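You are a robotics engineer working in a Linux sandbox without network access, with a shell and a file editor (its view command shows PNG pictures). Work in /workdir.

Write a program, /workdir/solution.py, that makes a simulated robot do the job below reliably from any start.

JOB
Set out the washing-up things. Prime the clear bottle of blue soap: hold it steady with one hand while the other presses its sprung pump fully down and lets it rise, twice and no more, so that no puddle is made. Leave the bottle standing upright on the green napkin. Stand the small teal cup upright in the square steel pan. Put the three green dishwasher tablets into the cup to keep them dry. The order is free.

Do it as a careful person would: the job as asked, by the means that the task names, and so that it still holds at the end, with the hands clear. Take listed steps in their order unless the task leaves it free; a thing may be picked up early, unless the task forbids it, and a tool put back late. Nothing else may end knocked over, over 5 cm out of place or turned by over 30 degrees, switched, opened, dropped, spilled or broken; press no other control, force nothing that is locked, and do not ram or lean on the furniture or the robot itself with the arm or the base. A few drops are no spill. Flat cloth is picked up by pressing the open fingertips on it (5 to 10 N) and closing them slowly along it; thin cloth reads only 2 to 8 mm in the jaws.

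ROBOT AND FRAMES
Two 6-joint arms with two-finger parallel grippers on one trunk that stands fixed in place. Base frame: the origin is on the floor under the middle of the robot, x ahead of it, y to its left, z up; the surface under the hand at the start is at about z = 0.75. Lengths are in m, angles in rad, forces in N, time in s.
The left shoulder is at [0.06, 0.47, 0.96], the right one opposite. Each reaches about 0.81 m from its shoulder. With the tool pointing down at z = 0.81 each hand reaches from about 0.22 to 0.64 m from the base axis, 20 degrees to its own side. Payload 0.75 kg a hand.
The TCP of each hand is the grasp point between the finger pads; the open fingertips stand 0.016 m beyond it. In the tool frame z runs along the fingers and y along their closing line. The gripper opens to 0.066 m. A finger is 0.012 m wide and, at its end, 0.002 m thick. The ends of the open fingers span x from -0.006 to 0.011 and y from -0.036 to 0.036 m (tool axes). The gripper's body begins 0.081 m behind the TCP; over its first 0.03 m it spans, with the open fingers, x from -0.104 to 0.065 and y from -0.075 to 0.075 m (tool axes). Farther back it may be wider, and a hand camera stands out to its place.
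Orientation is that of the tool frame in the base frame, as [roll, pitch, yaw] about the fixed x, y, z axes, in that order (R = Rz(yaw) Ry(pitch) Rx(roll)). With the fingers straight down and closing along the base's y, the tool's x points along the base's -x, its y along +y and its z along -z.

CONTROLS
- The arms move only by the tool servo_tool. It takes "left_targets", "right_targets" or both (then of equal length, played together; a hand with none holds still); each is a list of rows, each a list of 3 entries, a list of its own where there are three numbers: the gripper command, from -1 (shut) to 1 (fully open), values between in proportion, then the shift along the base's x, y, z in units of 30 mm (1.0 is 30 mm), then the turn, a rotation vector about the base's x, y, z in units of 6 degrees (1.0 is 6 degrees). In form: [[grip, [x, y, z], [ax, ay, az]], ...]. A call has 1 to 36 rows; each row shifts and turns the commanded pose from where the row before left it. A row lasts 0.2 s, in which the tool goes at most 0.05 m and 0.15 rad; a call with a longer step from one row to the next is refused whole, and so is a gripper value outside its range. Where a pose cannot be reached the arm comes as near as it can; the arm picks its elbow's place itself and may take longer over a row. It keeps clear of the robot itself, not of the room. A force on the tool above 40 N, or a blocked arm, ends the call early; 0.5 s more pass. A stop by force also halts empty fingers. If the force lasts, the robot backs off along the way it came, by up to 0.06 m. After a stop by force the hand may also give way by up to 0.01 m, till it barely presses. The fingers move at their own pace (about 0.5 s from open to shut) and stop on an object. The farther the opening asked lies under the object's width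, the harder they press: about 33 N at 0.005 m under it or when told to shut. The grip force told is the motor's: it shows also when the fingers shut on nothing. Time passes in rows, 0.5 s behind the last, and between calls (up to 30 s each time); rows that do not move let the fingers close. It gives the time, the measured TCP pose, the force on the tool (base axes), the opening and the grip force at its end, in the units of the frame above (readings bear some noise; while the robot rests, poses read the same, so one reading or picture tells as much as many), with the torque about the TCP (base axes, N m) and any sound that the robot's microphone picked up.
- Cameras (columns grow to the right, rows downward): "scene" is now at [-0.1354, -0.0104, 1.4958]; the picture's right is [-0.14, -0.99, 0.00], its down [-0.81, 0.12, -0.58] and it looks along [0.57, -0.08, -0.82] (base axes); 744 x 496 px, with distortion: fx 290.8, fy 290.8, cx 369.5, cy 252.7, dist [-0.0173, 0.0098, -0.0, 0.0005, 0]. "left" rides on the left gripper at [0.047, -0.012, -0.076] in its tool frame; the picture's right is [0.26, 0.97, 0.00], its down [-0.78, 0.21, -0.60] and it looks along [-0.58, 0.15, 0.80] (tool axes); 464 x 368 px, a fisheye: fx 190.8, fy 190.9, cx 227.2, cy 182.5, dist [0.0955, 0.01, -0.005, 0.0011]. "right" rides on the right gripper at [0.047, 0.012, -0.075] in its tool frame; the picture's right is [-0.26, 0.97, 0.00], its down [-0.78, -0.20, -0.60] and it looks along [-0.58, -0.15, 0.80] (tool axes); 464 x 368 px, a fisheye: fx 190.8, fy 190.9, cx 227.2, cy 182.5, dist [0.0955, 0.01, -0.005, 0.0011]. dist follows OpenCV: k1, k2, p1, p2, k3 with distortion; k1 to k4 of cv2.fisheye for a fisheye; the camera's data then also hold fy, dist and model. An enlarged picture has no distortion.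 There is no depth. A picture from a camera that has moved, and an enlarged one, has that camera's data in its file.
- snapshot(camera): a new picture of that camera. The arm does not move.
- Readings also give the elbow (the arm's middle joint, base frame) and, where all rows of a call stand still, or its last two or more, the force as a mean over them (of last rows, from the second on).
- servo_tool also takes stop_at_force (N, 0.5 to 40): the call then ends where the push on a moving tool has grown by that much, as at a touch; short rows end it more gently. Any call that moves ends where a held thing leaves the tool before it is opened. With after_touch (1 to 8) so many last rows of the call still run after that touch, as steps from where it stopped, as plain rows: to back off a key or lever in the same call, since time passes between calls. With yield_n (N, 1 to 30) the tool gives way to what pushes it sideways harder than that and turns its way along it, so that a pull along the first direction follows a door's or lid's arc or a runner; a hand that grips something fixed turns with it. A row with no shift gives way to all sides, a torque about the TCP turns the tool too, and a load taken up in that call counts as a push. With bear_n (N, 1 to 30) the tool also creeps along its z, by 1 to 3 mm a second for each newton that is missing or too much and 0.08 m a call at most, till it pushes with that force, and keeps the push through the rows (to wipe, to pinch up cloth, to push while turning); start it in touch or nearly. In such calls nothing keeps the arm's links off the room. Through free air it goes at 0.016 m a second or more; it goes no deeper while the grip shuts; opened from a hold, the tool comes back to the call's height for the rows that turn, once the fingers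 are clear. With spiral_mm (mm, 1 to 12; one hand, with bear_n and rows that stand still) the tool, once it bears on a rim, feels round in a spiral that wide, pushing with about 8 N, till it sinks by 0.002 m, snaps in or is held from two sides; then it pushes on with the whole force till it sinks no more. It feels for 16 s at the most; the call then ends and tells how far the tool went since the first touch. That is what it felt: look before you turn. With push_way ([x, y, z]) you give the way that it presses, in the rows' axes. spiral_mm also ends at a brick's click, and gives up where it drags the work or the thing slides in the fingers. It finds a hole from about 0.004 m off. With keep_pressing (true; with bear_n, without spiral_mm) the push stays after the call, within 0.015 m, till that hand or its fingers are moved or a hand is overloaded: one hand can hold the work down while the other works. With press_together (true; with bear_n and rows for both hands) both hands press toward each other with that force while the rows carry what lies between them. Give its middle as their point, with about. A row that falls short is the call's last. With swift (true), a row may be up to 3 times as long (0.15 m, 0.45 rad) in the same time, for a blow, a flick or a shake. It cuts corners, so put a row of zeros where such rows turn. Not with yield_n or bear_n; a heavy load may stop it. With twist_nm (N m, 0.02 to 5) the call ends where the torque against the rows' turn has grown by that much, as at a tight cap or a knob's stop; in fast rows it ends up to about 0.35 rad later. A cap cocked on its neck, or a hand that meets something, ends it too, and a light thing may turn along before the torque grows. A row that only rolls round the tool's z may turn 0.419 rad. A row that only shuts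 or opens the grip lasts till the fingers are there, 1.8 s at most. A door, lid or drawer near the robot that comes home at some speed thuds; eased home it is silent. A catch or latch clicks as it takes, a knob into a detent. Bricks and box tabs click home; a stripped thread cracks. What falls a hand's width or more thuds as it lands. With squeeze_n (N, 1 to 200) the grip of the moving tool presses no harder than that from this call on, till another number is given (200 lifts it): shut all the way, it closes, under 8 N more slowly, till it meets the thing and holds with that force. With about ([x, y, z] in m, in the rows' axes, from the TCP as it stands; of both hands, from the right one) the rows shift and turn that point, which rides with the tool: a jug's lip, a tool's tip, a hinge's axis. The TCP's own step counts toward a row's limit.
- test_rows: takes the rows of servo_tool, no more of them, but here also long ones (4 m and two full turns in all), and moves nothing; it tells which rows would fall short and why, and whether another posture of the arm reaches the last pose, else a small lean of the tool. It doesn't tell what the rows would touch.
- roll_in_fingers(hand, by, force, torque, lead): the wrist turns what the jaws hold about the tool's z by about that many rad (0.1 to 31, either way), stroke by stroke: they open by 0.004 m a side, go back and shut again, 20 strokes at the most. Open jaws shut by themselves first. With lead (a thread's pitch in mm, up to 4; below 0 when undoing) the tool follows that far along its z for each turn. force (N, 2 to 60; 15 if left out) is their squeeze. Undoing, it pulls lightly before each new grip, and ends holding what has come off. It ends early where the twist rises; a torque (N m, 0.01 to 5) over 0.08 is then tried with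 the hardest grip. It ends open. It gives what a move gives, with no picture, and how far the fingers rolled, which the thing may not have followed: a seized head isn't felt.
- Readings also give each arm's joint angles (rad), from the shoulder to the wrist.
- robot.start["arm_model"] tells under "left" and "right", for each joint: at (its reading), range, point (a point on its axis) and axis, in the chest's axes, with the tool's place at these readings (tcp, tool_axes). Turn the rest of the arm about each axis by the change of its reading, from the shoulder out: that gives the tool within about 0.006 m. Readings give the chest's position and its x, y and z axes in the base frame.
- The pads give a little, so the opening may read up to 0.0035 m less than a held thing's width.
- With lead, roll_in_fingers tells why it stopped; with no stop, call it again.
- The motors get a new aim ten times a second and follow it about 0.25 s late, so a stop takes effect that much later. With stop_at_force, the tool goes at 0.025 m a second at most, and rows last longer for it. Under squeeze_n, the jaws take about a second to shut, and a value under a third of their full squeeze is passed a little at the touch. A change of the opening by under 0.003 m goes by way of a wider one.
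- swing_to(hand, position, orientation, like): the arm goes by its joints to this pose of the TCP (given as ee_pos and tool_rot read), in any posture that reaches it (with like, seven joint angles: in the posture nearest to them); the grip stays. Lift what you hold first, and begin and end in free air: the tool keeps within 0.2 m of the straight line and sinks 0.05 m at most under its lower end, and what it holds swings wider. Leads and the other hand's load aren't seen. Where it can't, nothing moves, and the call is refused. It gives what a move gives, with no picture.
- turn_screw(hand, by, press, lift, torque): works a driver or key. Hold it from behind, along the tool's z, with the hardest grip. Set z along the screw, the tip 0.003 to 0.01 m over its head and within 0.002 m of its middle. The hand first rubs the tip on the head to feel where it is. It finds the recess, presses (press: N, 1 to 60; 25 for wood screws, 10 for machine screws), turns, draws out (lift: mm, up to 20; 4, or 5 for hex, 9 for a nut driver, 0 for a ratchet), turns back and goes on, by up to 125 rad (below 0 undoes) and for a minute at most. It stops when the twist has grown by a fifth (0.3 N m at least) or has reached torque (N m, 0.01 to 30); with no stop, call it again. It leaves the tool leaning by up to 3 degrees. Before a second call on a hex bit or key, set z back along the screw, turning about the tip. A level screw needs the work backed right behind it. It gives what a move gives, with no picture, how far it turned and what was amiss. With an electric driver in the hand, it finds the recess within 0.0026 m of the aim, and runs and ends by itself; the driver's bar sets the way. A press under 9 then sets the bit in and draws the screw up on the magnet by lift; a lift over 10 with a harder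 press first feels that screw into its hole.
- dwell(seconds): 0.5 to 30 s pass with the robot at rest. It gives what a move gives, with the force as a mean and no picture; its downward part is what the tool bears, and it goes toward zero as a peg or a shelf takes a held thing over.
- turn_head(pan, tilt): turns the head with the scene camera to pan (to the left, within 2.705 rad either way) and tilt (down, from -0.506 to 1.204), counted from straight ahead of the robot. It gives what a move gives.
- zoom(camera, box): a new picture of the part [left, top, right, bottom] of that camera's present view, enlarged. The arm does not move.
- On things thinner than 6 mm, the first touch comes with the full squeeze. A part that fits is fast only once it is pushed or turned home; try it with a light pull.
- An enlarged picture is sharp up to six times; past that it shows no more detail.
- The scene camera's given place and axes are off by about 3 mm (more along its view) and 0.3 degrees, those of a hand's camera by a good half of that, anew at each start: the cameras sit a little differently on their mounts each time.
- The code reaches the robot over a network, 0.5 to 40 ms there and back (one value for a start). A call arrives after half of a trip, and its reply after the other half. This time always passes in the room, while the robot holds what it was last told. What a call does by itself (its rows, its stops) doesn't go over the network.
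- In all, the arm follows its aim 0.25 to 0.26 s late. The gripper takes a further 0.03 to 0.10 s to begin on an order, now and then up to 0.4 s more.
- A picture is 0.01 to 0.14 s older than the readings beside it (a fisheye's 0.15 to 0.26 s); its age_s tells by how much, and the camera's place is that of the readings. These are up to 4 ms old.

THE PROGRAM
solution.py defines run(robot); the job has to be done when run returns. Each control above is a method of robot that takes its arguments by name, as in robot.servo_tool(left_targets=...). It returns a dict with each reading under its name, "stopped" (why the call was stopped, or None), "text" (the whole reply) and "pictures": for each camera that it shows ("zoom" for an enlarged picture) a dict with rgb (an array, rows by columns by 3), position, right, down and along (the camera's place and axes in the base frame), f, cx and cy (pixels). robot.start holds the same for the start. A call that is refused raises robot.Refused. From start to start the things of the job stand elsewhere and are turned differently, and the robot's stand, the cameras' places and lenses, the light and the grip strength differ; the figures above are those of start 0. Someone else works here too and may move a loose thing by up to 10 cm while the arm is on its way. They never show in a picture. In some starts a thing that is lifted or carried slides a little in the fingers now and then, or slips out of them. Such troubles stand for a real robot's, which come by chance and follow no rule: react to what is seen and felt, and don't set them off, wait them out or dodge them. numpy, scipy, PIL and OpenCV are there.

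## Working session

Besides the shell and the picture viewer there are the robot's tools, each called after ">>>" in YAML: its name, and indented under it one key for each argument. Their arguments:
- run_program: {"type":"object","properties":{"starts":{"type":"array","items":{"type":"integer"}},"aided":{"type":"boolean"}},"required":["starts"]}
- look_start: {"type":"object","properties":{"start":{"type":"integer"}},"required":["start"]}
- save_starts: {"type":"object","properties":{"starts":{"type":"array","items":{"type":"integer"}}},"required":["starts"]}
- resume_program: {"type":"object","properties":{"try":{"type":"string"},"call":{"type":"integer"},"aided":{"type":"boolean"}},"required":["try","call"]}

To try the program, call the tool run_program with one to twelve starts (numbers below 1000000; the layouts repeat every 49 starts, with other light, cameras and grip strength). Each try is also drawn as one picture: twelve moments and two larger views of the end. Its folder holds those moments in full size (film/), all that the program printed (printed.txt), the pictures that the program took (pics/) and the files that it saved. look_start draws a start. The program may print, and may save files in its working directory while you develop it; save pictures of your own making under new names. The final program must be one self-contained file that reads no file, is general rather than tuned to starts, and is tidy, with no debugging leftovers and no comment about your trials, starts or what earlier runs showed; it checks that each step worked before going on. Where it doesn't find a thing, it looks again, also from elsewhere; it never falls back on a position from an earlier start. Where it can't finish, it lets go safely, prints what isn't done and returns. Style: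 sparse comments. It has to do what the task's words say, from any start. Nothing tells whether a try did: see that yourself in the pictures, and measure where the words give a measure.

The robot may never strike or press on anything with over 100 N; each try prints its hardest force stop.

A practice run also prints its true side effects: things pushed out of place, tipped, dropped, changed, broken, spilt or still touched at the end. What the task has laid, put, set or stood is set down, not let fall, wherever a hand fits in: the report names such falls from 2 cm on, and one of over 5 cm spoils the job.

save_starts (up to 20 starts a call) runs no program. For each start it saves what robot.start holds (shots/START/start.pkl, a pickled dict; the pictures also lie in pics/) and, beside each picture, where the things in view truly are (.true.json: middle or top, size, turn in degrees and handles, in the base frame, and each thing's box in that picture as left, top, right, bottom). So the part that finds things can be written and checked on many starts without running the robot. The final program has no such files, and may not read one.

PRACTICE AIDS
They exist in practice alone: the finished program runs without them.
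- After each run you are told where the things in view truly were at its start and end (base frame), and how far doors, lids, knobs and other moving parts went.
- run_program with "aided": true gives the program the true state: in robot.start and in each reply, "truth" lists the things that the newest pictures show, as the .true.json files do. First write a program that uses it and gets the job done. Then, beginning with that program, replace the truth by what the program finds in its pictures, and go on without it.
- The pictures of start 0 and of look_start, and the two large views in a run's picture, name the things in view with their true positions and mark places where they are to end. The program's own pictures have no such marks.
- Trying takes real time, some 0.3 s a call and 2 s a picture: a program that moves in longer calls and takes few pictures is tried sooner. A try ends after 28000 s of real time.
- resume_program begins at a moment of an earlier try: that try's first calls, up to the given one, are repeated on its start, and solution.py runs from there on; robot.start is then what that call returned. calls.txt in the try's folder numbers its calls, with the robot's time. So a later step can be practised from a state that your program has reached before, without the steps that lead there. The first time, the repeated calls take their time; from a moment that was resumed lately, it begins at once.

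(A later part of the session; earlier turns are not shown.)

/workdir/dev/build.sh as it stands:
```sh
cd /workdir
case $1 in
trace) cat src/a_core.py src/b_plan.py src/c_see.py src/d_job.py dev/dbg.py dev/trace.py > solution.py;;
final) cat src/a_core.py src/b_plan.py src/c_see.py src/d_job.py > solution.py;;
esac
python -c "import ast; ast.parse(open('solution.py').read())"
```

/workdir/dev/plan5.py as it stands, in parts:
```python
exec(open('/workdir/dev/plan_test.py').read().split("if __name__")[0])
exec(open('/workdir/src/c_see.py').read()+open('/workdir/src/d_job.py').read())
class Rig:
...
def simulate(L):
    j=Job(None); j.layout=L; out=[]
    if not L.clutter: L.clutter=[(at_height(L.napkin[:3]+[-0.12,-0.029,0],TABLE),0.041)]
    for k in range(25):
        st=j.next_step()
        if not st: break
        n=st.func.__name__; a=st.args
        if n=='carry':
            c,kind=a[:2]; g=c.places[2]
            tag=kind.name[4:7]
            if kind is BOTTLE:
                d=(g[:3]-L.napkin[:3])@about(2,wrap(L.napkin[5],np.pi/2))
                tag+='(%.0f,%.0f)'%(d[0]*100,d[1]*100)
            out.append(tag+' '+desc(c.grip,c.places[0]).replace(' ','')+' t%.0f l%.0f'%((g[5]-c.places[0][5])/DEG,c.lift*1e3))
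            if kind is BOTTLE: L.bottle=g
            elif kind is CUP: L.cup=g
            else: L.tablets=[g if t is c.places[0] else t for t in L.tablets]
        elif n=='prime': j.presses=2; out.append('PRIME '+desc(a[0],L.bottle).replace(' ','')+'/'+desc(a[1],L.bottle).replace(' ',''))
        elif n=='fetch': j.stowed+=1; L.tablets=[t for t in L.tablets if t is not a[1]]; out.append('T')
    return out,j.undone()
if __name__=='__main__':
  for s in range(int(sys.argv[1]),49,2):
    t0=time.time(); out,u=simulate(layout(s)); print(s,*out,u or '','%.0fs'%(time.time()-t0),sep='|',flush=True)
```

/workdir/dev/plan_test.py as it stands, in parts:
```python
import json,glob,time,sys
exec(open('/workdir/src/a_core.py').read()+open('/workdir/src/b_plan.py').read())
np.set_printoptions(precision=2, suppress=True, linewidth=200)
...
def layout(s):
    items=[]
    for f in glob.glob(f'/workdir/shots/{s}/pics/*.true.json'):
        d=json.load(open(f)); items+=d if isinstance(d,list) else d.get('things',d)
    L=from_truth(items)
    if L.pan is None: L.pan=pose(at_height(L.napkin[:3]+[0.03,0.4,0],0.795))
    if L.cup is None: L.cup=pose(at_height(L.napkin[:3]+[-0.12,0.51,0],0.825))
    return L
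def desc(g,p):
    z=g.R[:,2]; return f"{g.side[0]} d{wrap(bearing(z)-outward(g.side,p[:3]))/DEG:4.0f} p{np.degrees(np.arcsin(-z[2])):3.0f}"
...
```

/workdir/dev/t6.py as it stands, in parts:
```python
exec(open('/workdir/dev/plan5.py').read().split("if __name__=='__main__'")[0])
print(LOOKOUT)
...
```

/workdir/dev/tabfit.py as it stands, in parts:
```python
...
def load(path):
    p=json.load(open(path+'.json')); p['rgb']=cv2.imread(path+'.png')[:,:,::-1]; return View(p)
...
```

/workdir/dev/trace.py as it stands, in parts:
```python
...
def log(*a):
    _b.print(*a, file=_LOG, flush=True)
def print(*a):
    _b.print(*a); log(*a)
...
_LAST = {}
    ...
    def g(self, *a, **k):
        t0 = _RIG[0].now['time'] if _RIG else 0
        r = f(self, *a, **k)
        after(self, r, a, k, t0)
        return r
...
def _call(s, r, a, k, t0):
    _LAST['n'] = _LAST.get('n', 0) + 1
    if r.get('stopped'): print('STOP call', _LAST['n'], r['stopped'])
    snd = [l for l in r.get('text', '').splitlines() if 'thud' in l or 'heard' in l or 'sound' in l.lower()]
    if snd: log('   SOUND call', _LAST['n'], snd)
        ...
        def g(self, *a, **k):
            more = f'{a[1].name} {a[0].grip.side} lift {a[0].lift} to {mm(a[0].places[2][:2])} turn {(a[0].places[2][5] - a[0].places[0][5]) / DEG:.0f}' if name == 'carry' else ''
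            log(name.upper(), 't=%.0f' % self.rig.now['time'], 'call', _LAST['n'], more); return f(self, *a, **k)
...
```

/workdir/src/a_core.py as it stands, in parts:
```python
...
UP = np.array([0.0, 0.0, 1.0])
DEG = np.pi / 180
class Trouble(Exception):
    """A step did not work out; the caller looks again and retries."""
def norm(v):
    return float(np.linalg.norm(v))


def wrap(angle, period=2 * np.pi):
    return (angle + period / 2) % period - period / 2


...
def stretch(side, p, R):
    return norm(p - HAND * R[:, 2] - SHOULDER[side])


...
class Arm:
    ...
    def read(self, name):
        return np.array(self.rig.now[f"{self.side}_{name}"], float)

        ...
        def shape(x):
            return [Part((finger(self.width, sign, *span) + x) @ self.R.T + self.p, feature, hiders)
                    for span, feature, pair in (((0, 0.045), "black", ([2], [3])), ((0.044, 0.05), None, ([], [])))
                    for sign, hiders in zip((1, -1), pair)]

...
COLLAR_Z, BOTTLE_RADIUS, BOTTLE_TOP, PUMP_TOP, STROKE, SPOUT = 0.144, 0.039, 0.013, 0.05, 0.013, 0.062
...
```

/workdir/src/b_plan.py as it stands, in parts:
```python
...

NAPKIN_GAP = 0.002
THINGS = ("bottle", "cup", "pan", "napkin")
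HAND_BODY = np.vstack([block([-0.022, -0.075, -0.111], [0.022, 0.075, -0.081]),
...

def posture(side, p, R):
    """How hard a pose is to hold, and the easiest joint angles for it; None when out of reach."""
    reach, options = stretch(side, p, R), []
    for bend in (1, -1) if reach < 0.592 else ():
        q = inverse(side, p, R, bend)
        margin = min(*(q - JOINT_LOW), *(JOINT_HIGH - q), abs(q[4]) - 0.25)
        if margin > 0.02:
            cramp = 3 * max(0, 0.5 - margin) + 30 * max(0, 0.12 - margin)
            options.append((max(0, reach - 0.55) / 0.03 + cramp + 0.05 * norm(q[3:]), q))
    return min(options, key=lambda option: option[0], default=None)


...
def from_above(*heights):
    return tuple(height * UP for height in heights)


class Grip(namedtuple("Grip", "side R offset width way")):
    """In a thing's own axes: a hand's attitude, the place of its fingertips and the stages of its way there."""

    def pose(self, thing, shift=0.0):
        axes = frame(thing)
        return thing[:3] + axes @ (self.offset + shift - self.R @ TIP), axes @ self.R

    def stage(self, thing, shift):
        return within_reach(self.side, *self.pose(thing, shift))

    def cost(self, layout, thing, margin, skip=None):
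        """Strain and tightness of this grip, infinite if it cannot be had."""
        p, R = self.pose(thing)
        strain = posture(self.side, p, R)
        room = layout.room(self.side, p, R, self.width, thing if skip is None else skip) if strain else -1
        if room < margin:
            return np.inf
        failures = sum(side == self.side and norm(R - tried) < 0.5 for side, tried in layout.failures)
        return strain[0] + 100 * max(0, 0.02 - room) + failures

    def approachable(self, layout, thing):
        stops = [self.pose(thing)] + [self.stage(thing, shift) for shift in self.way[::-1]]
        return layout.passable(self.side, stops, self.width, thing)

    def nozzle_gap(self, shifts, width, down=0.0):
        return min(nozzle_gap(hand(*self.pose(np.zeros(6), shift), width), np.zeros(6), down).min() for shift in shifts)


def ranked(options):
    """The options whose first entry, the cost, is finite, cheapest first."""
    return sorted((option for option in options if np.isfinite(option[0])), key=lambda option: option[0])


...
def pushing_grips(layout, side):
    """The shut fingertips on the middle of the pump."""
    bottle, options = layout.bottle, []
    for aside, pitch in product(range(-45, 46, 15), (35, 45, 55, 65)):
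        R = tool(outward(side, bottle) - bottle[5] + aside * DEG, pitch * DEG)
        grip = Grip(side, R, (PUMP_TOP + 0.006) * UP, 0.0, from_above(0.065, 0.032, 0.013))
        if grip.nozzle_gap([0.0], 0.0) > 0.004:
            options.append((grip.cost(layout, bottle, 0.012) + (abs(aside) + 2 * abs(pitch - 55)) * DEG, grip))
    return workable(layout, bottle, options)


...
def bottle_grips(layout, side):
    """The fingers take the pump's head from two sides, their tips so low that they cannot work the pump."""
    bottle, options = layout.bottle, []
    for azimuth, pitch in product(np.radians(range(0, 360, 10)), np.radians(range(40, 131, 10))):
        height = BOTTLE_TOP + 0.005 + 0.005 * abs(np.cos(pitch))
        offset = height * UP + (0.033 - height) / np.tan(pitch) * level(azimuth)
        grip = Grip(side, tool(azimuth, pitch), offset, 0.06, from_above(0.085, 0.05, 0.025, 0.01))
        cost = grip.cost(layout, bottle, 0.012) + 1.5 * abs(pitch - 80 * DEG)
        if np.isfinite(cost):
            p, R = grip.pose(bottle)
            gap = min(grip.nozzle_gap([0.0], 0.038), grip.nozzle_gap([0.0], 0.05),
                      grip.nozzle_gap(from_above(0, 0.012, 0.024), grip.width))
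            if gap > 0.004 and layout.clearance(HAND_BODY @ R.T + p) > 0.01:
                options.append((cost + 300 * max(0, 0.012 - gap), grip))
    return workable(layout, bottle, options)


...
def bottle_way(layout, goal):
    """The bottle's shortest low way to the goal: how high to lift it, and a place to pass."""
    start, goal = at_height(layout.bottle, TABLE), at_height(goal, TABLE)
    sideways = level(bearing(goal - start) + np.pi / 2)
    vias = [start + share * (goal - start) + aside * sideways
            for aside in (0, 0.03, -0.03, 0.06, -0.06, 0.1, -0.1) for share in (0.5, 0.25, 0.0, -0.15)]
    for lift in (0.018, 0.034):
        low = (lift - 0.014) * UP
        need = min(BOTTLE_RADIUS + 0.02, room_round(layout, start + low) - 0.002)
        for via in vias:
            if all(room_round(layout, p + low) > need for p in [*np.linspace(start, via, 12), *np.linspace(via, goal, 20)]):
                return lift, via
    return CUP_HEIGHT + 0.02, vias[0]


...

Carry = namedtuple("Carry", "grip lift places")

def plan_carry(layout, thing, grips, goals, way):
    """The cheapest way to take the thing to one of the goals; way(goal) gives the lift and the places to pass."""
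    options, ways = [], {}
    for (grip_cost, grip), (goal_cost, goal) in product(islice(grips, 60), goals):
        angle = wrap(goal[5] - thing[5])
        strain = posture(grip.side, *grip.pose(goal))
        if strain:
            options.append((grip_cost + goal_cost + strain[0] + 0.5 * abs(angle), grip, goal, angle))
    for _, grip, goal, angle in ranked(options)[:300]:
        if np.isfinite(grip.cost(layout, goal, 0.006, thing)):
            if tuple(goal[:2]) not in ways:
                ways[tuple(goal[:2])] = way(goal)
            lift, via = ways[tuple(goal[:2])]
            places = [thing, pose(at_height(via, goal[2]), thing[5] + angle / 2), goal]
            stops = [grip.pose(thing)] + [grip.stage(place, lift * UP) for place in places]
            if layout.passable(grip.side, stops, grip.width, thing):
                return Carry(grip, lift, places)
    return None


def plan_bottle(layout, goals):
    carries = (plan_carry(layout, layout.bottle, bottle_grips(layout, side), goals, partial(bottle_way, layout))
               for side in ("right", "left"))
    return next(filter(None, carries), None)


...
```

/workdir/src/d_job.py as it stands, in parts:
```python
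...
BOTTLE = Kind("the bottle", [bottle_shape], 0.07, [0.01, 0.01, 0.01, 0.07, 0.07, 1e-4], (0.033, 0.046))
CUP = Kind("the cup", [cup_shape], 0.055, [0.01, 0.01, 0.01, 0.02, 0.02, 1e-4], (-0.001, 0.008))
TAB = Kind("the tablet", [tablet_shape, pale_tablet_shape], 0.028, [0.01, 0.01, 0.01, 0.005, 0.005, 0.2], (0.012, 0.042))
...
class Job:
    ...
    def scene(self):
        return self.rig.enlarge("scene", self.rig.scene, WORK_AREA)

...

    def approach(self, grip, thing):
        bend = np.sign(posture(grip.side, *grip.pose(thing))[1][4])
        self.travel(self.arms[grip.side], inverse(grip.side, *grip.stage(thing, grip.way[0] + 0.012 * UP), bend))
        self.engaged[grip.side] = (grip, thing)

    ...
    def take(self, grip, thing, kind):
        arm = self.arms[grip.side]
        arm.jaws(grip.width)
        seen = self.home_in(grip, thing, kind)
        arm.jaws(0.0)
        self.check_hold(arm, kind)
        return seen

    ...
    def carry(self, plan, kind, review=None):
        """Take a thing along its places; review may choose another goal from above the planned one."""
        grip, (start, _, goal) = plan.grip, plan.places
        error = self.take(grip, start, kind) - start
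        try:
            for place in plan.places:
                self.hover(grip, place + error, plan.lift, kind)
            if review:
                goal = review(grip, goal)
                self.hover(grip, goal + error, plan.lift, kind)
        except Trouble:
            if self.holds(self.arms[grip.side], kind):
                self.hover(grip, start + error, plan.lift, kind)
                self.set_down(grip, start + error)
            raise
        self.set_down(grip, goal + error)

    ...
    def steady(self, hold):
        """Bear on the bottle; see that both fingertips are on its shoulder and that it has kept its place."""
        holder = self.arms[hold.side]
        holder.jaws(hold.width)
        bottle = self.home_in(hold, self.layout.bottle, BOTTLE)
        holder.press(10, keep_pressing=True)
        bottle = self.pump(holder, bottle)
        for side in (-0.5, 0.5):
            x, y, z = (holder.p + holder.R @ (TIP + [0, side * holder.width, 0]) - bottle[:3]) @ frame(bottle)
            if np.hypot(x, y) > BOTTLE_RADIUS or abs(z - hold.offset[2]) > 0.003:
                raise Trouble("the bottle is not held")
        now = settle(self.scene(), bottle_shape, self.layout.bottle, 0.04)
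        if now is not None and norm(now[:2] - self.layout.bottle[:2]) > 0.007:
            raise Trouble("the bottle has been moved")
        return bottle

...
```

```bash
cd /workdir && python - <<'E'
p='src/b_plan.py'; s=open(p).read()
def rep(a,b):
    global s
    assert s.count(a)==1,(s.count(a),a)
    s=s.replace(a,b)
rep('''def posture(side, p, R):
    """How hard a pose is to hold, and the easiest joint angles for it; None when out of reach."""
    reach, options = stretch(side, p, R), []
    for bend in (1, -1) if reach < 0.592 else ():''','''def posture(side, p, R, limit=REACH):
    """How hard a pose is to hold, and the easiest joint angles for it; None when out of reach."""
    reach, options = stretch(side, p, R), []
    for bend in (1, -1) if reach < limit else ():''')
rep('''options.append((max(0, reach - 0.55) / 0.03 + cramp''','''options.append((max(0, reach - limit + 0.045) / 0.025 + cramp''')
rep('''NAPKIN_GAP = 0.002
''','''# Near full stretch the joints' friction reads as a large force, the more so under a load.
REACH, LOADED_REACH = 0.592, 0.565
NAPKIN_GAP = 0.002
''')
rep('''namedtuple("Grip", "side R offset width way")''','''namedtuple("Grip", "side R offset width way reach", defaults=[REACH])''')
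rep('''        strain = posture(self.side, p, R)
        room =''','''        strain = posture(self.side, p, R, self.reach)
        room =''')
rep("np.radians(range(40, 131, 10))","np.radians(range(30, 151, 10))")
rep("from_above(0.085, 0.05, 0.025, 0.01))","from_above(0.085, 0.05, 0.025, 0.01), LOADED_REACH)")
rep("(PUMP_TOP + 0.006) * UP","(PUMP_TOP + 0.008) * UP")
rep('''    for lift in (0.018, 0.034):
        low = (lift - 0.014) * UP''','''    for lift in (0.025, 0.04):
        low = (lift - 0.02) * UP''')
rep('"grip lift places"','"cost grip lift places"')
rep("strain = posture(grip.side, *grip.pose(goal))","strain = posture(grip.side, *grip.pose(goal), grip.reach)")
rep("for _, grip, goal, angle in ranked(options)[:300]:","for cost, grip, goal, angle in ranked(options)[:300]:")
rep("return Carry(grip, lift, places)","return Carry(cost, grip, lift, places)")
rep("return next(filter(None, carries), None)","return min(filter(None, carries), key=lambda carry: carry.cost, default=None)")
open(p,'w').write(s)
p='src/d_job.py'; s=open(p).read()
rep("(-0.001, 0.008)","(0.001, 0.008)")
rep('''        now = settle(self.scene(), bottle_shape, self.layout.bottle, 0.04)
        if now is not None and norm(now[:2] - self.layout.bottle[:2]) > 0.007:
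            raise Trouble("the bottle has been moved")
''','''        self.check_place(self.layout.bottle, BOTTLE, 0.007)
''')
rep('''    def approach(self, grip, thing):''','''    def check_place(self, thing, kind, tolerance):
        """A hand's camera cannot tell a small shift of the thing from the arm's own error; the scene camera can."""
        now = settle(self.scene(), kind.shapes[0], thing, 0.05)
        if now is not None and norm(now[:2] - thing[:2]) > tolerance:
            raise Trouble(f"{kind.name} has been moved")

    def approach(self, grip, thing):''')
rep('''        error = self.take(grip, start, kind) - start
''','''        error = self.take(grip, start, kind) - start
        if kind is not TAB and norm(error[:2]) > 0.015:
            self.check_place(start, kind, 0.015)
''')
open(p,'w').write(s)
p='dev/trace.py'; s=open(p).read()
rep('''    if r.get('stopped'): print('STOP call', _LAST['n'], r['stopped'])''','''    if r.get('stopped'): print('STOP call', _LAST['n'], r['stopped'][:70])
    for arm in (s.left, s.right):
        if 'left_force' in r and norm(arm.read('force')) > 27: log('   HIGHF', a[0], 'c%d' % _LAST['n'], arm.side, arm.read('force'), 'stretch %.3f' % stretch(arm.side, arm.p, arm.R))''')
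s+='''
_settle = settle
def settle(view, shape, x, reach):
    r = _settle(view, shape, x, reach)
    if reach == 0.05: log('  PLACE', shape.__name__[:3], None if r is None else mm(r[:2] - x[:2]))
    return r
'''
open(p,'w').write(s)
p='dev/plan5.py'; s=open(p).read()
rep("' t%.0f l%.0f'%((g[5]-c.places[0][5])/DEG,c.lift*1e3))","' t%.0f l%.0f s%.0f/%.0f'%(wrap(g[5]-c.places[0][5])/DEG,c.lift*1e3,*(1e3*stretch(c.grip.side,*c.grip.pose(x)) for x in c.places[::2])))")
open(p,'w').write(s)
E
nproc; (python dev/plan5.py 0 > dev/p0.txt 2>&1 &) ; python dev/plan5.py 1 > dev/p1.txt 2>&1; sleep 45; cat dev/p0.txt dev/p1.txt | sort -n | sed -E 's/\|T//g; s/ l25//g; s/ l63//g; s/PRIME //; s/bot//g' | cut -c1-230
```

```text
2
0|(-19,10) rd-63p70 t-80 s518/378|ld22p27/rd37p45|(0,0) rd-38p80 t-8 s392/504|cup ld93p90 t0 s381/550||10s
1|(-19,10) rd-64p50 t-100 s563/359|ld22p27/rd37p45|(0,0) rd-38p80 t-8 s392/504|cup ld93p90 t0 s381/550||9s
2|(-19,10) rd-54p70 t-58 s518/370|ld22p27/rd37p45|(0,0) rd-38p80 t-8 s392/504|tab ld136p80 t2 s487/462|cup ld93p90 t0 s381/550||11s
3|(-19,10) rd-55p70 t-70 s518/369|ld22p27/rd37p45|(0,0) rd-38p80 t-8 s392/504|tab rd135p70 t-2 s555/520|cup ld93p90 t0 s381/550||11s
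4|(-10,19) rd143p60 t59 l40 s523/489|ld42p27/rd112p55|(0,0) rd121p80 t2 s514/521|tab ld134p80 t-2 s470/462|cup ld93p90 t0 s381/550||9s
5|(-10,19) rd135p50 t104 s536/504|rd132p27/ld67p55|(0,0) rd118p70 t-18 s522/506|cup ld87p90 t0 s357/539||10s
6|(-19,10) rd-66p40 t-81 s521/385|ld22p27/rd37p45|(0,0) rd-47p60 t-8 s408/509|tab rd154p45 t-23 s579/491|cup ld84p90 t0 s402/538||7s
7|(-8,19) rd127p60 t12 s518/452|ld52p27/rd112p55|(0,0) rd127p80 t2 s499/505|tab ld-39p80 t4 s546/462|cup ld98p90 t0 s410/550||9s
8|(-7,19) ld60p50 t-28 s547/552|ld47p27/rd112p55|(0,0) rd123p70 t2 s507/507|cup ld93p90 t0 s381/550||7s
9|(-10,19) rd133p50 t92 s516/495|ld47p27/rd112p55|(0,0) rd125p70 t-38 s523/519|cup ld-51p80 t0 s409/548||6s
10|(-10,19) rd128p50 t-11 s521/451|ld57p27/rd112p55|(0,0) rd129p70 t-18 s494/522|cup ld55p80 t0 s431/571||5s
11|(-7,19) ld30p40 t-76 s565/517|rd122p27/ld82p55|(0,0) rd119p60 t2 s514/509|cup ld87p90 t0 s357/539||7s
12|(-19,10) rd-54p50 t-82 s527/362|ld17p27/rd37p45|(0,0) rd-33p70 t-8 s393/513|cup ld-51p80 t0 s409/548||7s
13|(-19,10) rd-67p50 t-82 s545/421|ld22p27/rd37p45|(0,0) rd-47p60 t-8 s408/509|cup ld84p90 t0 s402/538||8s
14|(-10,19) rd124p50 t1 s523/477|ld47p27/rd112p55|(0,0) rd125p60 t-18 s499/512|cup ld-51p80 t0 s409/548||7s
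15|(-19,10) rd-81p50 t-95 s562/399|ld22p27/rd37p45|(0,0) rd-38p80 t-8 s392/504|cup ld93p90 t0 s381/550||11s
16|(-14,13) ld-132p30 t-28 s558/512|(-19,10) rd-44p80 t-52 s514/467|rd-33p27/ld-53p45|(0,0) rd-46p70 t-8 s440/520|cup ld-61p90 t0 s344/524||30s
17|(-10,19) rd144p50 t102 s526/515|ld47p27/rd112p55|(0,0) rd125p60 t-18 s499/512|cup ld-51p80 t0 s409/548||6s
18|(-10,19) ld39p30 t-15 s527/521|ld42p27/rd112p55|(0,0) rd121p80 t2 s514/521|cup ld93p90 t0 s381/550||9s
19|(-19,10) rd-48p30 t15 s521/283|ld22p27/rd37p45|(0,0) rd-38p80 t-8 s392/504|cup ld93p90 t0 s381/550||11s
20|(-5,19) ld47p40 t-82 s513/514|rd127p27/ld82p55|(0,0) rd121p50 t2 s509/495|cup ld87p90 t0 s357/539||8s
21|(-10,19) rd144p50 t97 s523/474|ld42p27/rd112p55|(0,0) rd121p80 t2 s514/521|cup ld93p90 t0 s381/550||8s
22|(-8,19) rd125p30 t13 s544/448|rd122p27/ld82p55|(0,0) rd119p60 t2 s514/509|cup ld87p90 t0 s357/539||8s
23|(-19,10) rd-43p70 t5 s524/363|ld22p27/rd37p45|(0,0) rd-38p80 t-8 s392/504|cup ld93p90 t0 s381/550||8s
24|(-10,19) ld46p40 t-79 s517/519|rd127p27/ld82p55|(0,0) rd121p50 t-18 s506/503|cup ld84p90 t0 s402/538||7s
25|(-10,19) rd136p50 t100 s558/504|rd132p27/ld67p55|(0,0) rd118p70 t-18 s522/506|cup ld87p90 t0 s357/539||9s
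26|(-13,19) ld66p50 t-52 s493/557|ld47p27/rd112p55|(0,0) rd123p70 t-38 s503/519|tab rd125p45 t27 s572/489|cup ld-51p80 t0 s409/548||6s
27|(-19,10) rd-89p40 t-75 s564/489|rd-33p27/ld-53p45|(0,0) rd-46p70 t-8 s440/520|cup ld-61p90 t0 s344/524||9s
28|(-19,10) rd-59p50 t-67 s542/402|ld22p27/rd37p45|(0,0) rd-47p60 t-8 s408/509|cup ld84p90 t0 s402/538||6s
29|(-10,19) rd120p60 t56 s499/462|ld42p27/rd112p55|(0,0) rd121p80 t2 s514/521|cup ld93p90 t0 s381/550||8s
30|(-19,19) ld-138p40 t10 s545/501|(-10,19) rd126p50 t118 s512/523|rd127p27/ld82p55|(0,0) rd121p50 t-18 s506/503|cup ld84p90 t0 s402/538||25s
31|(-10,19) rd144p50 t106 s522/515|ld47p27/rd112p55|(0,0) rd125p70 t-38 s523/519|cup ld-51p80 t0 s409/548||6s
32|(-10,19) rd155p40 t73 s556/515|rd132p27/ld67p55|(0,0) rd118p70 t-18 s522/506|cup ld87p90 t0 s357/539||10s
33|(-10,19) rd128p30 t-4 s557/483|ld52p27/rd112p55|(0,0) rd128p50 t-38 s517/508|cup ld47p80 t0 s446/585||4s
34|(-19,10) rd-49p40 t6 s518/322|ld17p27/rd37p45|(0,0) rd-33p70 t-8 s393/513|cup ld-51p80 t0 s409/548||6s
35|(-19,10) rd-46p70 t-65 s519/392|ld17p27/rd37p45|(0,0) rd-33p70 t-8 s392/513|cup ld-51p80 t0 s409/548||7s
36|(-19,10) rd-68p50 t-94 s516/382|rd-33p27/ld-38p45|(0,0) rd-42p80 t12 s428/524|tab ld129p80 t1 s427/450|cup ld87p90 t0 s357/539||12s
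37|cup ld47p80 t0 s446/585|['the pump was pressed 0 of 2 times', 'the tle does not stand on the napkin']|14s
38|(-10,19) ld32p30 t-27 s519/521|rd127p27/ld82p55|(0,0) rd121p50 t-18 s505/503|cup ld84p90 t0 s402/538||8s
39|(-10,19) rd133p50 t20 l40 s518/455|ld42p27/rd112p55|(0,0) rd121p80 t2 s514/521|cup ld93p90 t0 s381/550||9s
40|(-19,10) rd-48p60 t-19 s518/370|ld17p27/rd37p45|(0,0) rd-33p70 t-8 s392/513|cup ld-51p80 t0 s409/548||7s
41|(-3,19) rd114p50 t-22 s561/486|ld47p27/rd112p55|(0,0) rd126p60 t2 s523/495|cup ld93p90 t0 s381/550||6s
42|(-10,19) rd138p50 t108 s551/515|ld47p27/rd112p55|(0,0) rd125p70 t-38 s523/519|cup ld-51p80 t0 s409/548||6s
43|(-19,10) rd-61p50 t-82 s553/406|ld12p27/rd37p45|(0,0) rd-48p60 t12 s412/523|cup ld47p80 t0 s446/585||4s
44|(-19,10) rd-62p40 t-83 s550/365|ld17p27/rd37p45|(0,0) rd-33p70 t-8 s392/513|cup ld-51p80 t0 s409/548||4s
45|(-19,10) rd-57p60 t-82 s515/357|ld22p27/rd37p45|(0,0) rd-38p80 t-8 s392/504|cup ld93p90 t0 s381/550||8s
46|(-19,10) rd114p80 t115 s520/470|ld17p27/rd37p45|(0,0) rd-33p70 t-8 s392/513|cup ld-51p80 t0 s409/548||4s
47|(-13,19) rd149p40 t107 s550/533|rd122p27/ld82p55|(0,0) rd120p60 t-38 s509/505|cup ld84p90 t0 s402/538||7s
48|(-5,19) ld54p30 t17 s541/517|ld47p27/rd97p55|(0,0) rd124p50 t-18 s548/503|cup ld84p90 t0 s402/538||4s
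```

```bash
cd /workdir && cat dev/plan_test.py | head -30; cat > dev/t7.py <<'E'
exec(open('/workdir/dev/plan5.py').read().split("if __name__=='__main__':\n  for")[0])
L=layout(37); L.tablets=[]
print(L.bottle[:2],L.bottle[5]/DEG)
LOADED_REACH=0.592
for side in ('left','right'):
    print([(desc(g,L.bottle).replace(' ',''),round(1e3*stretch(side,*g.pose(L.bottle)))) for c,g in bottle_grips(L,side)])
E
python dev/t7.py
```

```text
import json,glob,time,sys
exec(open('/workdir/src/a_core.py').read()+open('/workdir/src/b_plan.py').read())
np.set_printoptions(precision=2, suppress=True, linewidth=200)
def from_truth(items):
    L=Layout()
    for t in items:
        n=t['name']
        if n=='hand soap bottle': L.bottle=pose(at_height(t['centre'],TABLE+COLLAR_Z),t['yaw']*DEG-np.pi/2)
        if n=='brush cup': L.cup=pose(at_height(t['centre'],t['foot_top_z'][1]))
        if n=='cake pan': L.pan=pose(at_height(t['centre'],TABLE+PAN_HEIGHT),t['yaw']*DEG)
        if n=='green napkin': L.napkin=pose(at_height(t['centre'],TABLE),bearing(np.subtract(t['corners'][1],t['corners'][0])))
        if n=='bunch of keys': L.clutter=[(at_height(np.add(t['centre'],[0,-0.009,0]),TABLE),0.041)]
        if n=='dishwasher tablet' and all(norm(k[:2]-t['centre'][:2])>0.005 for k in L.tablets): L.tablets.append(pose(at_height(t['centre'],t['foot_top_z'][1]),t['yaw']*DEG))
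    return L
def layout(s):
    items=[]
    for f in glob.glob(f'/workdir/shots/{s}/pics/*.true.json'):
        d=json.load(open(f)); items+=d if isinstance(d,list) else d.get('things',d)
    L=from_truth(items)
    if L.pan is None: L.pan=pose(at_height(L.napkin[:3]+[0.03,0.4,0],0.795))
    if L.cup is None: L.cup=pose(at_height(L.napkin[:3]+[-0.12,0.51,0],0.825))
    return L
def desc(g,p):
    z=g.R[:,2]; return f"{g.side[0]} d{wrap(bearing(z)-outward(g.side,p[:3]))/DEG:4.0f} p{np.degrees(np.arcsin(-z[2])):3.0f}"
if __name__: pass
[ 0.59 -0.04] -195.0
[('ld-146p30', 578)]
[('rd151p30', 573), ('rd161p40', 571), ('rd151p40', 586), ('rd161p50', 587)]
```

```bash
cd /workdir && sed -i 's/REACH, LOADED_REACH = 0.592, 0.565/REACH, LOADED_REACH = 0.592, 0.575/; s/reach - limit + 0.045) \/ 0.025/reach - limit + 0.05) \/ 0.02/' src/b_plan.py && cat > dev/t7.py <<'E'
exec(open('/workdir/dev/plan5.py').read().split("if __name__=='__main__':\n  for")[0])
for s in map(int,sys.argv[1:]):
    t0=time.time(); out,u=simulate(layout(s)); print(s,*[o for o in out if o!='T'],u or '','%.0fs'%(time.time()-t0),sep='|',flush=True)
E
(python dev/t7.py 37 1 11 15 27 33 > dev/p0.txt &); python dev/t7.py 16 30 41 25 | cut -c1-220; sleep 5; cut -c1-220 dev/p0.txt; sh dev/build.sh trace
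```

```text
16|bot(-14,13) ld-132p30 t-28 l25 s558/512|bot(-19,10) rd-44p80 t-52 l25 s514/467|PRIME rd-33p27/ld-53p45|bot(0,0) rd-46p70 t-8 l25 s440/520|cup ld-61p90 t0 l63 s344/524||26s
30|bot(-19,19) ld-138p40 t10 l25 s545/501|bot(-10,19) rd126p50 t118 l25 s512/523|PRIME rd127p27/ld82p55|bot(0,0) rd121p60 t-18 l25 s530/526|cup ld84p90 t0 l63 s402/538||20s
41|bot(-3,19) rd114p50 t-22 l25 s561/486|PRIME ld47p27/rd112p55|bot(0,0) rd126p60 t2 l25 s523/495|cup ld-87p90 t0 l63 s381/536||5s
25|bot(-10,19) rd136p50 t100 l25 s558/504|PRIME rd132p27/ld67p55|bot(0,0) rd118p70 t2 l25 s522/524|cup ld87p90 t0 l63 s357/539||9s
37|bot(-13,19) rd161p40 t113 l25 s571/550|PRIME ld52p27/rd112p55|bot(0,0) rd127p60 t-58 l25 s516/523|cup ld47p80 t0 l63 s446/585||4s
1|bot(-19,10) rd-74p50 t-100 l25 s547/379|PRIME ld22p27/rd37p45|bot(0,0) rd-38p80 t-8 l25 s392/504|cup ld-87p90 t0 l63 s381/536||7s
11|bot(-7,19) ld30p40 t-76 l25 s565/517|PRIME rd122p27/ld82p55|bot(0,0) rd119p60 t2 l25 s514/509|cup ld87p90 t0 l63 s357/539||7s
15|bot(-19,10) rd-71p50 t-95 l25 s573/378|PRIME ld22p27/rd37p45|bot(0,0) rd-38p80 t-8 l25 s392/504|cup ld-87p90 t0 l63 s381/536||7s
27|bot(-19,10) rd-69p40 t-75 l25 s574/439|PRIME rd-33p27/ld-53p45|bot(0,0) rd-46p70 t-8 l25 s440/520|cup ld-61p90 t0 l63 s344/524||9s
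33|bot(-10,19) rd128p30 t-4 l25 s557/483|PRIME ld52p27/rd112p55|bot(0,0) rd128p50 t-38 l25 s517/508|cup ld47p80 t0 l63 s446/585||4s
```

>>> run_program:
  starts: [331,321,327,310,312,295]
  aided: true

```text
start 331: the program ran to its end; ended at 298 s after 319 calls; force stops 1, the hardest at 40 N; side effects: none; picture: runs/033_start331/film.png
truly, at the start (base frame, m): hand soap bottle middle [0.586, -0.04, 0.828], turned -105.0 degrees; hand soap pump middle [0.582, -0.039, 0.928], slid to -0.0 (shut 0.0, open 0.013); green napkin middle [0.62, -0.26, 0.75], its own corners [[0.747, -0.091, 0.75], [0.45, -0.133, 0.75], [0.492, -0.43, 0.75], [0.789, -0.388, 0.75]], 100% lying open; brush cup middle [0.5, 0.25, 0.788], turned 180.0 degrees; cakepan top [0.65, 0.14, 0.754], turned 180.0 degrees; dishwasher tablet middle [0.464, 0.058, 0.758], turned -135.0 degrees; dishwasher tablet middle [0.325, 0.028, 0.758], turned -3.0 degrees; dishwasher tablet middle [0.424, -0.003, 0.758], turned -160.0 degrees
truly, at the end (base frame, m): hand soap bottle middle [0.619, -0.245, 0.829], turned -29.0 degrees; hand soap pump middle [0.617, -0.249, 0.929], slid to -0.0 (shut 0.0, open 0.013); green napkin middle [0.621, -0.266, 0.751], its own corners [[0.745, -0.105, 0.751], [0.457, -0.138, 0.75], [0.489, -0.426, 0.75], [0.787, -0.392, 0.75]], 100% lying open; brush cup middle [0.61, 0.159, 0.792], turned 174.0 degrees; cakepan top [0.65, 0.14, 0.754], turned 180.0 degrees; dishwasher tablet middle [0.61, 0.159, 0.782], turned -22.0 degrees; dishwasher tablet middle [0.611, 0.16, 0.766], turned -24.0 degrees; dishwasher tablet middle [0.609, 0.157, 0.798], turned -23.0 degrees; bunch of keys middle [0.502, -0.28, 0.754], turned -150.0 degrees
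truly, parts that move: hand soap pump slides from 0 (shut) to 13 (open) mm: -0 at the start, -0 to 13 on the way, -0 at the end
STOP call 275 stopped in row 1 (left hand): the force on the tool passed its limit a
Looking again: the left arm was stopped: stopped in row 1 (left hand): the force on the tool passed its limit at 40 N (the readings are from after the stop); the commanded pose is now the measured one.
Done.

start 321: the program ran to its end; ended at 359 s after 351 calls; force stops 4, the hardest at 40 N; side effects: none; picture: runs/033_start321/film.png
truly, at the start (base frame, m): hand soap bottle middle [0.527, 0.064, 0.828], turned 173.0 degrees; hand soap pump middle [0.528, 0.068, 0.928], slid to -0.0 (shut 0.0, open 0.013); green napkin middle [0.52, -0.16, 0.75], its own corners [[0.647, 0.009, 0.75], [0.35, -0.033, 0.75], [0.392, -0.33, 0.75], [0.689, -0.288, 0.75]], 100% lying open; brush cup middle [0.4, 0.35, 0.788], turned 180.0 degrees; cakepan top [0.55, 0.24, 0.754], turned 180.0 degrees; dishwasher tablet middle [0.415, 0.232, 0.758], turned -28.0 degrees; dishwasher tablet middle [0.267, 0.114, 0.758], turned 49.0 degrees; dishwasher tablet middle [0.346, 0.109, 0.758], turned -130.0 degrees; bunch of keys middle [0.4, -0.18, 0.754], turned -150.0 degrees; cake pan middle [0.55, 0.24, 0.772], turned 180.0 degrees
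truly, at the end (base frame, m): hand soap bottle middle [0.529, -0.16, 0.829], turned 89.0 degrees; hand soap pump middle [0.533, -0.16, 0.929], slid to -0.0 (shut 0.0, open 0.013); green napkin middle [0.52, -0.16, 0.75], its own corners [[0.647, 0.009, 0.75], [0.35, -0.033, 0.75], [0.392, -0.329, 0.75], [0.689, -0.288, 0.75]], 100% lying open; brush cup middle [0.55, 0.245, 0.792], turned -173.0 degrees; cakepan top [0.55, 0.24, 0.754], turned 180.0 degrees; dishwasher tablet middle [0.551, 0.248, 0.798], turned -3.0 degrees; dishwasher tablet middle [0.55, 0.244, 0.766], turned 164.0 degrees; dishwasher tablet middle [0.55, 0.247, 0.782], turned -8.0 degrees; bunch of keys middle [0.4, -0.18, 0.754], turned -150.0 degrees
truly, parts that move: hand soap pump slides from 0 (shut) to 13 (open) mm: -0 at the start, -0 to 13 on the way, -0 at the end
STOP call 10 stopped in row 1 (right hand): the force on the tool passed its limit 
Looking again: the right arm was stopped: stopped in row 1 (right hand): the force on the tool passed its limit at 40 N (the readings are from after the stop); the commanded pose is now the measured one.
STOP call 20 stopped in row 1 (right hand): the force on the tool passed its limit 
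Looking again: the right arm was stopped: stopped in row 1 (right hand): the force on the tool passed its limit at 40 N (the readings are from after the stop); the commanded pose is now the measured one.
STOP call 44 stopped in row 1 (right hand): the force on the tool passed its limit 
Looking again: the right arm was stopped: stopped in row 1 (right hand): the force on the tool passed its limit at 40 N (the readings are from after the stop); the commanded pose is now the measured one.
STOP call 64 stopped in row 2 (right hand): the force on the tool passed its limit 
Looking again: the right arm was stopped: stopped in row 2 (right hand): the force on the tool passed its limit at 40 N (the readings are from after the stop); the commanded pose is now the measured one.
Done.

start 327: the program ran to its end; ended at 246 s after 265 calls; force stops 0; side effects: none; picture: runs/033_start327/film.png
truly, at the start (base frame, m): hand soap bottle middle [0.541, -0.036, 0.828], turned 12.0 degrees; hand soap pump middle [0.542, -0.04, 0.928], slid to -0.0 (shut 0.0, open 0.013); green napkin middle [0.62, -0.26, 0.75], its own corners [[0.747, -0.091, 0.75], [0.45, -0.133, 0.75], [0.492, -0.43, 0.75], [0.789, -0.388, 0.75]], 100% lying open; brush cup middle [0.5, 0.25, 0.788], turned 180.0 degrees; cakepan top [0.65, 0.14, 0.754], turned 180.0 degrees; dishwasher tablet middle [0.389, 0.075, 0.758], turned 105.0 degrees; dishwasher tablet middle [0.317, 0.034, 0.758], turned 152.0 degrees; dishwasher tablet middle [0.446, 0.008, 0.758], turned -177.0 degrees
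truly, at the end (base frame, m): hand soap bottle middle [0.623, -0.267, 0.829], turned -30.0 degrees; hand soap pump middle [0.621, -0.27, 0.929], slid to -0.0 (shut 0.0, open 0.013); green napkin middle [0.62, -0.26, 0.75], its own corners [[0.747, -0.092, 0.75], [0.45, -0.133, 0.75], [0.492, -0.429, 0.75], [0.789, -0.388, 0.75]], 100% lying open; brush cup middle [0.609, 0.163, 0.792], turned -168.0 degrees; cakepan top [0.65, 0.14, 0.754], turned 180.0 degrees; dishwasher tablet middle [0.608, 0.166, 0.782], turned 168.0 degrees; dishwasher tablet middle [0.609, 0.166, 0.766], turned 170.0 degrees; dishwasher tablet middle [0.608, 0.167, 0.798], turned 173.0 degrees; bunch of keys middle [0.5, -0.28, 0.754], turned -150.0 degrees
truly, parts that move: hand soap pump slides from 0 (shut) to 13 (open) mm: -0 at the start, -0 to 13 on the way, -0 at the end
Looking again: the tablet is not where it was.
Done.

start 310: the program ran to its end; ended at 274 s after 276 calls; force stops 0; side effects: none; picture: runs/033_start310/film.png
truly, at the start (base frame, m): hand soap bottle middle [0.583, 0.059, 0.828], turned 178.0 degrees; hand soap pump middle [0.583, 0.063, 0.928], slid to -0.0 (shut 0.0, open 0.013); green napkin middle [0.52, -0.16, 0.75], its own corners [[0.647, 0.009, 0.75], [0.35, -0.033, 0.75], [0.392, -0.33, 0.75], [0.689, -0.288, 0.75]], 100% lying open; brush cup middle [0.4, 0.35, 0.788], turned 180.0 degrees; cakepan top [0.55, 0.24, 0.754], turned 180.0 degrees; dishwasher tablet middle [0.335, 0.228, 0.758], turned -85.0 degrees; dishwasher tablet middle [0.244, 0.117, 0.758], turned -74.0 degrees; dishwasher tablet middle [0.336, 0.082, 0.758], turned 96.0 degrees; bunch of keys middle [0.4, -0.18, 0.754], turned -150.0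 degrees; cake pan middle [0.55, 0.24, 0.772], turned 180.0 degrees
truly, at the end (base frame, m): hand soap bottle middle [0.526, -0.165, 0.829], turned 90.0 degrees; hand soap pump middle [0.53, -0.165, 0.929], slid to -0.0 (shut 0.0, open 0.013); green napkin middle [0.52, -0.16, 0.75], its own corners [[0.647, 0.009, 0.75], [0.35, -0.033, 0.75], [0.392, -0.33, 0.75], [0.689, -0.288, 0.75]], 100% lying open; brush cup middle [0.551, 0.249, 0.792], turned -176.0 degrees; cakepan top [0.55, 0.24, 0.754], turned 180.0 degrees; dishwasher tablet middle [0.55, 0.251, 0.798], turned 3.0 degrees; dishwasher tablet middle [0.55, 0.249, 0.766], turned -19.0 degrees; dishwasher tablet middle [0.549, 0.246, 0.782], turned 154.0 degrees; bunch of keys middle [0.4, -0.18, 0.754], turned -150.0 degrees
truly, parts that move: hand soap pump slides from 0 (shut) to 13 (open) mm: -0 at the start, -0 to 13 on the way, -0 at the end
Done.

start 312: the program ran to its end; ended at 235 s after 266 calls; force stops 0; side effects: none; picture: runs/033_start312/film.png
truly, at the start (base frame, m): hand soap bottle middle [0.498, -0.028, 0.828], turned 23.0 degrees; hand soap pump middle [0.5, -0.032, 0.928], slid to -0.0 (shut 0.0, open 0.013); green napkin middle [0.52, -0.26, 0.75], its own corners [[0.647, -0.091, 0.75], [0.35, -0.133, 0.75], [0.392, -0.43, 0.75], [0.689, -0.388, 0.75]], 100% lying open; brush cup middle [0.4, 0.25, 0.788], turned 180.0 degrees; cakepan top [0.55, 0.14, 0.754], turned 180.0 degrees; dishwasher tablet middle [0.402, 0.144, 0.758], turned 33.0 degrees; dishwasher tablet middle [0.326, 0.112, 0.758], turned 177.0 degrees; dishwasher tablet middle [0.377, -0.011, 0.758], turned -178.0 degrees; cake pan middle [0.55, 0.14, 0.772], turned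 180.0 degrees; bunch of keys middle [0.4, -0.28, 0.754], turned -150.0 degrees
truly, at the end (base frame, m): hand soap bottle middle [0.508, -0.252, 0.829], turned 7.0 degrees; hand soap pump middle [0.509, -0.256, 0.929], slid to -0.0 (shut 0.0, open 0.013); green napkin middle [0.524, -0.263, 0.75], its own corners [[0.648, -0.093, 0.75], [0.355, -0.138, 0.75], [0.393, -0.427, 0.75], [0.691, -0.39, 0.75]], 100% lying open; brush cup middle [0.522, 0.159, 0.792], turned -174.0 degrees; cakepan top [0.55, 0.14, 0.754], turned 180.0 degrees; dishwasher tablet middle [0.525, 0.159, 0.782], turned 138.0 degrees; dishwasher tablet middle [0.521, 0.157, 0.766], turned 145.0 degrees; dishwasher tablet middle [0.524, 0.156, 0.798], turned 144.0 degrees; bunch of keys middle [0.411, -0.282, 0.754], turned -150.0 degrees
truly, parts that move: hand soap pump slides from 0 (shut) to 13 (open) mm: -0 at the start, -0 to 13 on the way, -0 at the end
Done.

start 295: the program ran to its end; ended at 231 s after 252 calls; force stops 0; side effects: none; picture: runs/033_start295/film.png
truly, at the start (base frame, m): hand soap bottle middle [0.515, -0.031, 0.828], turned -162.0 degrees; hand soap pump middle [0.514, -0.027, 0.928], slid to -0.0 (shut 0.0, open 0.013); green napkin middle [0.52, -0.26, 0.75], its own corners [[0.647, -0.091, 0.75], [0.35, -0.133, 0.75], [0.392, -0.43, 0.75], [0.689, -0.388, 0.75]], 100% lying open; brush cup middle [0.4, 0.25, 0.788], turned 180.0 degrees; cakepan top [0.55, 0.14, 0.754], turned 180.0 degrees; dishwasher tablet middle [0.285, 0.128, 0.758], turned -102.0 degrees; dishwasher tablet middle [0.314, 0.054, 0.758], turned -68.0 degrees; dishwasher tablet middle [0.399, 0.086, 0.758], turned 147.0 degrees; bunch of keys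 middle [0.4, -0.28, 0.754], turned -150.0 degrees
truly, at the end (base frame, m): hand soap bottle middle [0.523, -0.268, 0.829], turned 109.0 degrees; hand soap pump middle [0.526, -0.267, 0.929], slid to -0.0 (shut 0.0, open 0.013); green napkin middle [0.519, -0.26, 0.75], its own corners [[0.647, -0.091, 0.75], [0.35, -0.133, 0.75], [0.392, -0.429, 0.75], [0.689, -0.388, 0.75]], 100% lying open; brush cup middle [0.524, 0.16, 0.792], turned -177.0 degrees; cakepan top [0.55, 0.14, 0.754], turned 180.0 degrees; dishwasher tablet middle [0.521, 0.161, 0.766], turned -33.0 degrees; dishwasher tablet middle [0.526, 0.161, 0.782], turned -47.0 degrees; dishwasher tablet middle [0.526, 0.162, 0.798], turned 153.0 degrees; bunch of keys middle [0.4, -0.28, 0.754], turned -150.0 degrees
truly, parts that move: hand soap pump slides from 0 (shut) to 13 (open) mm: -0 at the start, -0 to 13 on the way, -0 at the end
Done.
```

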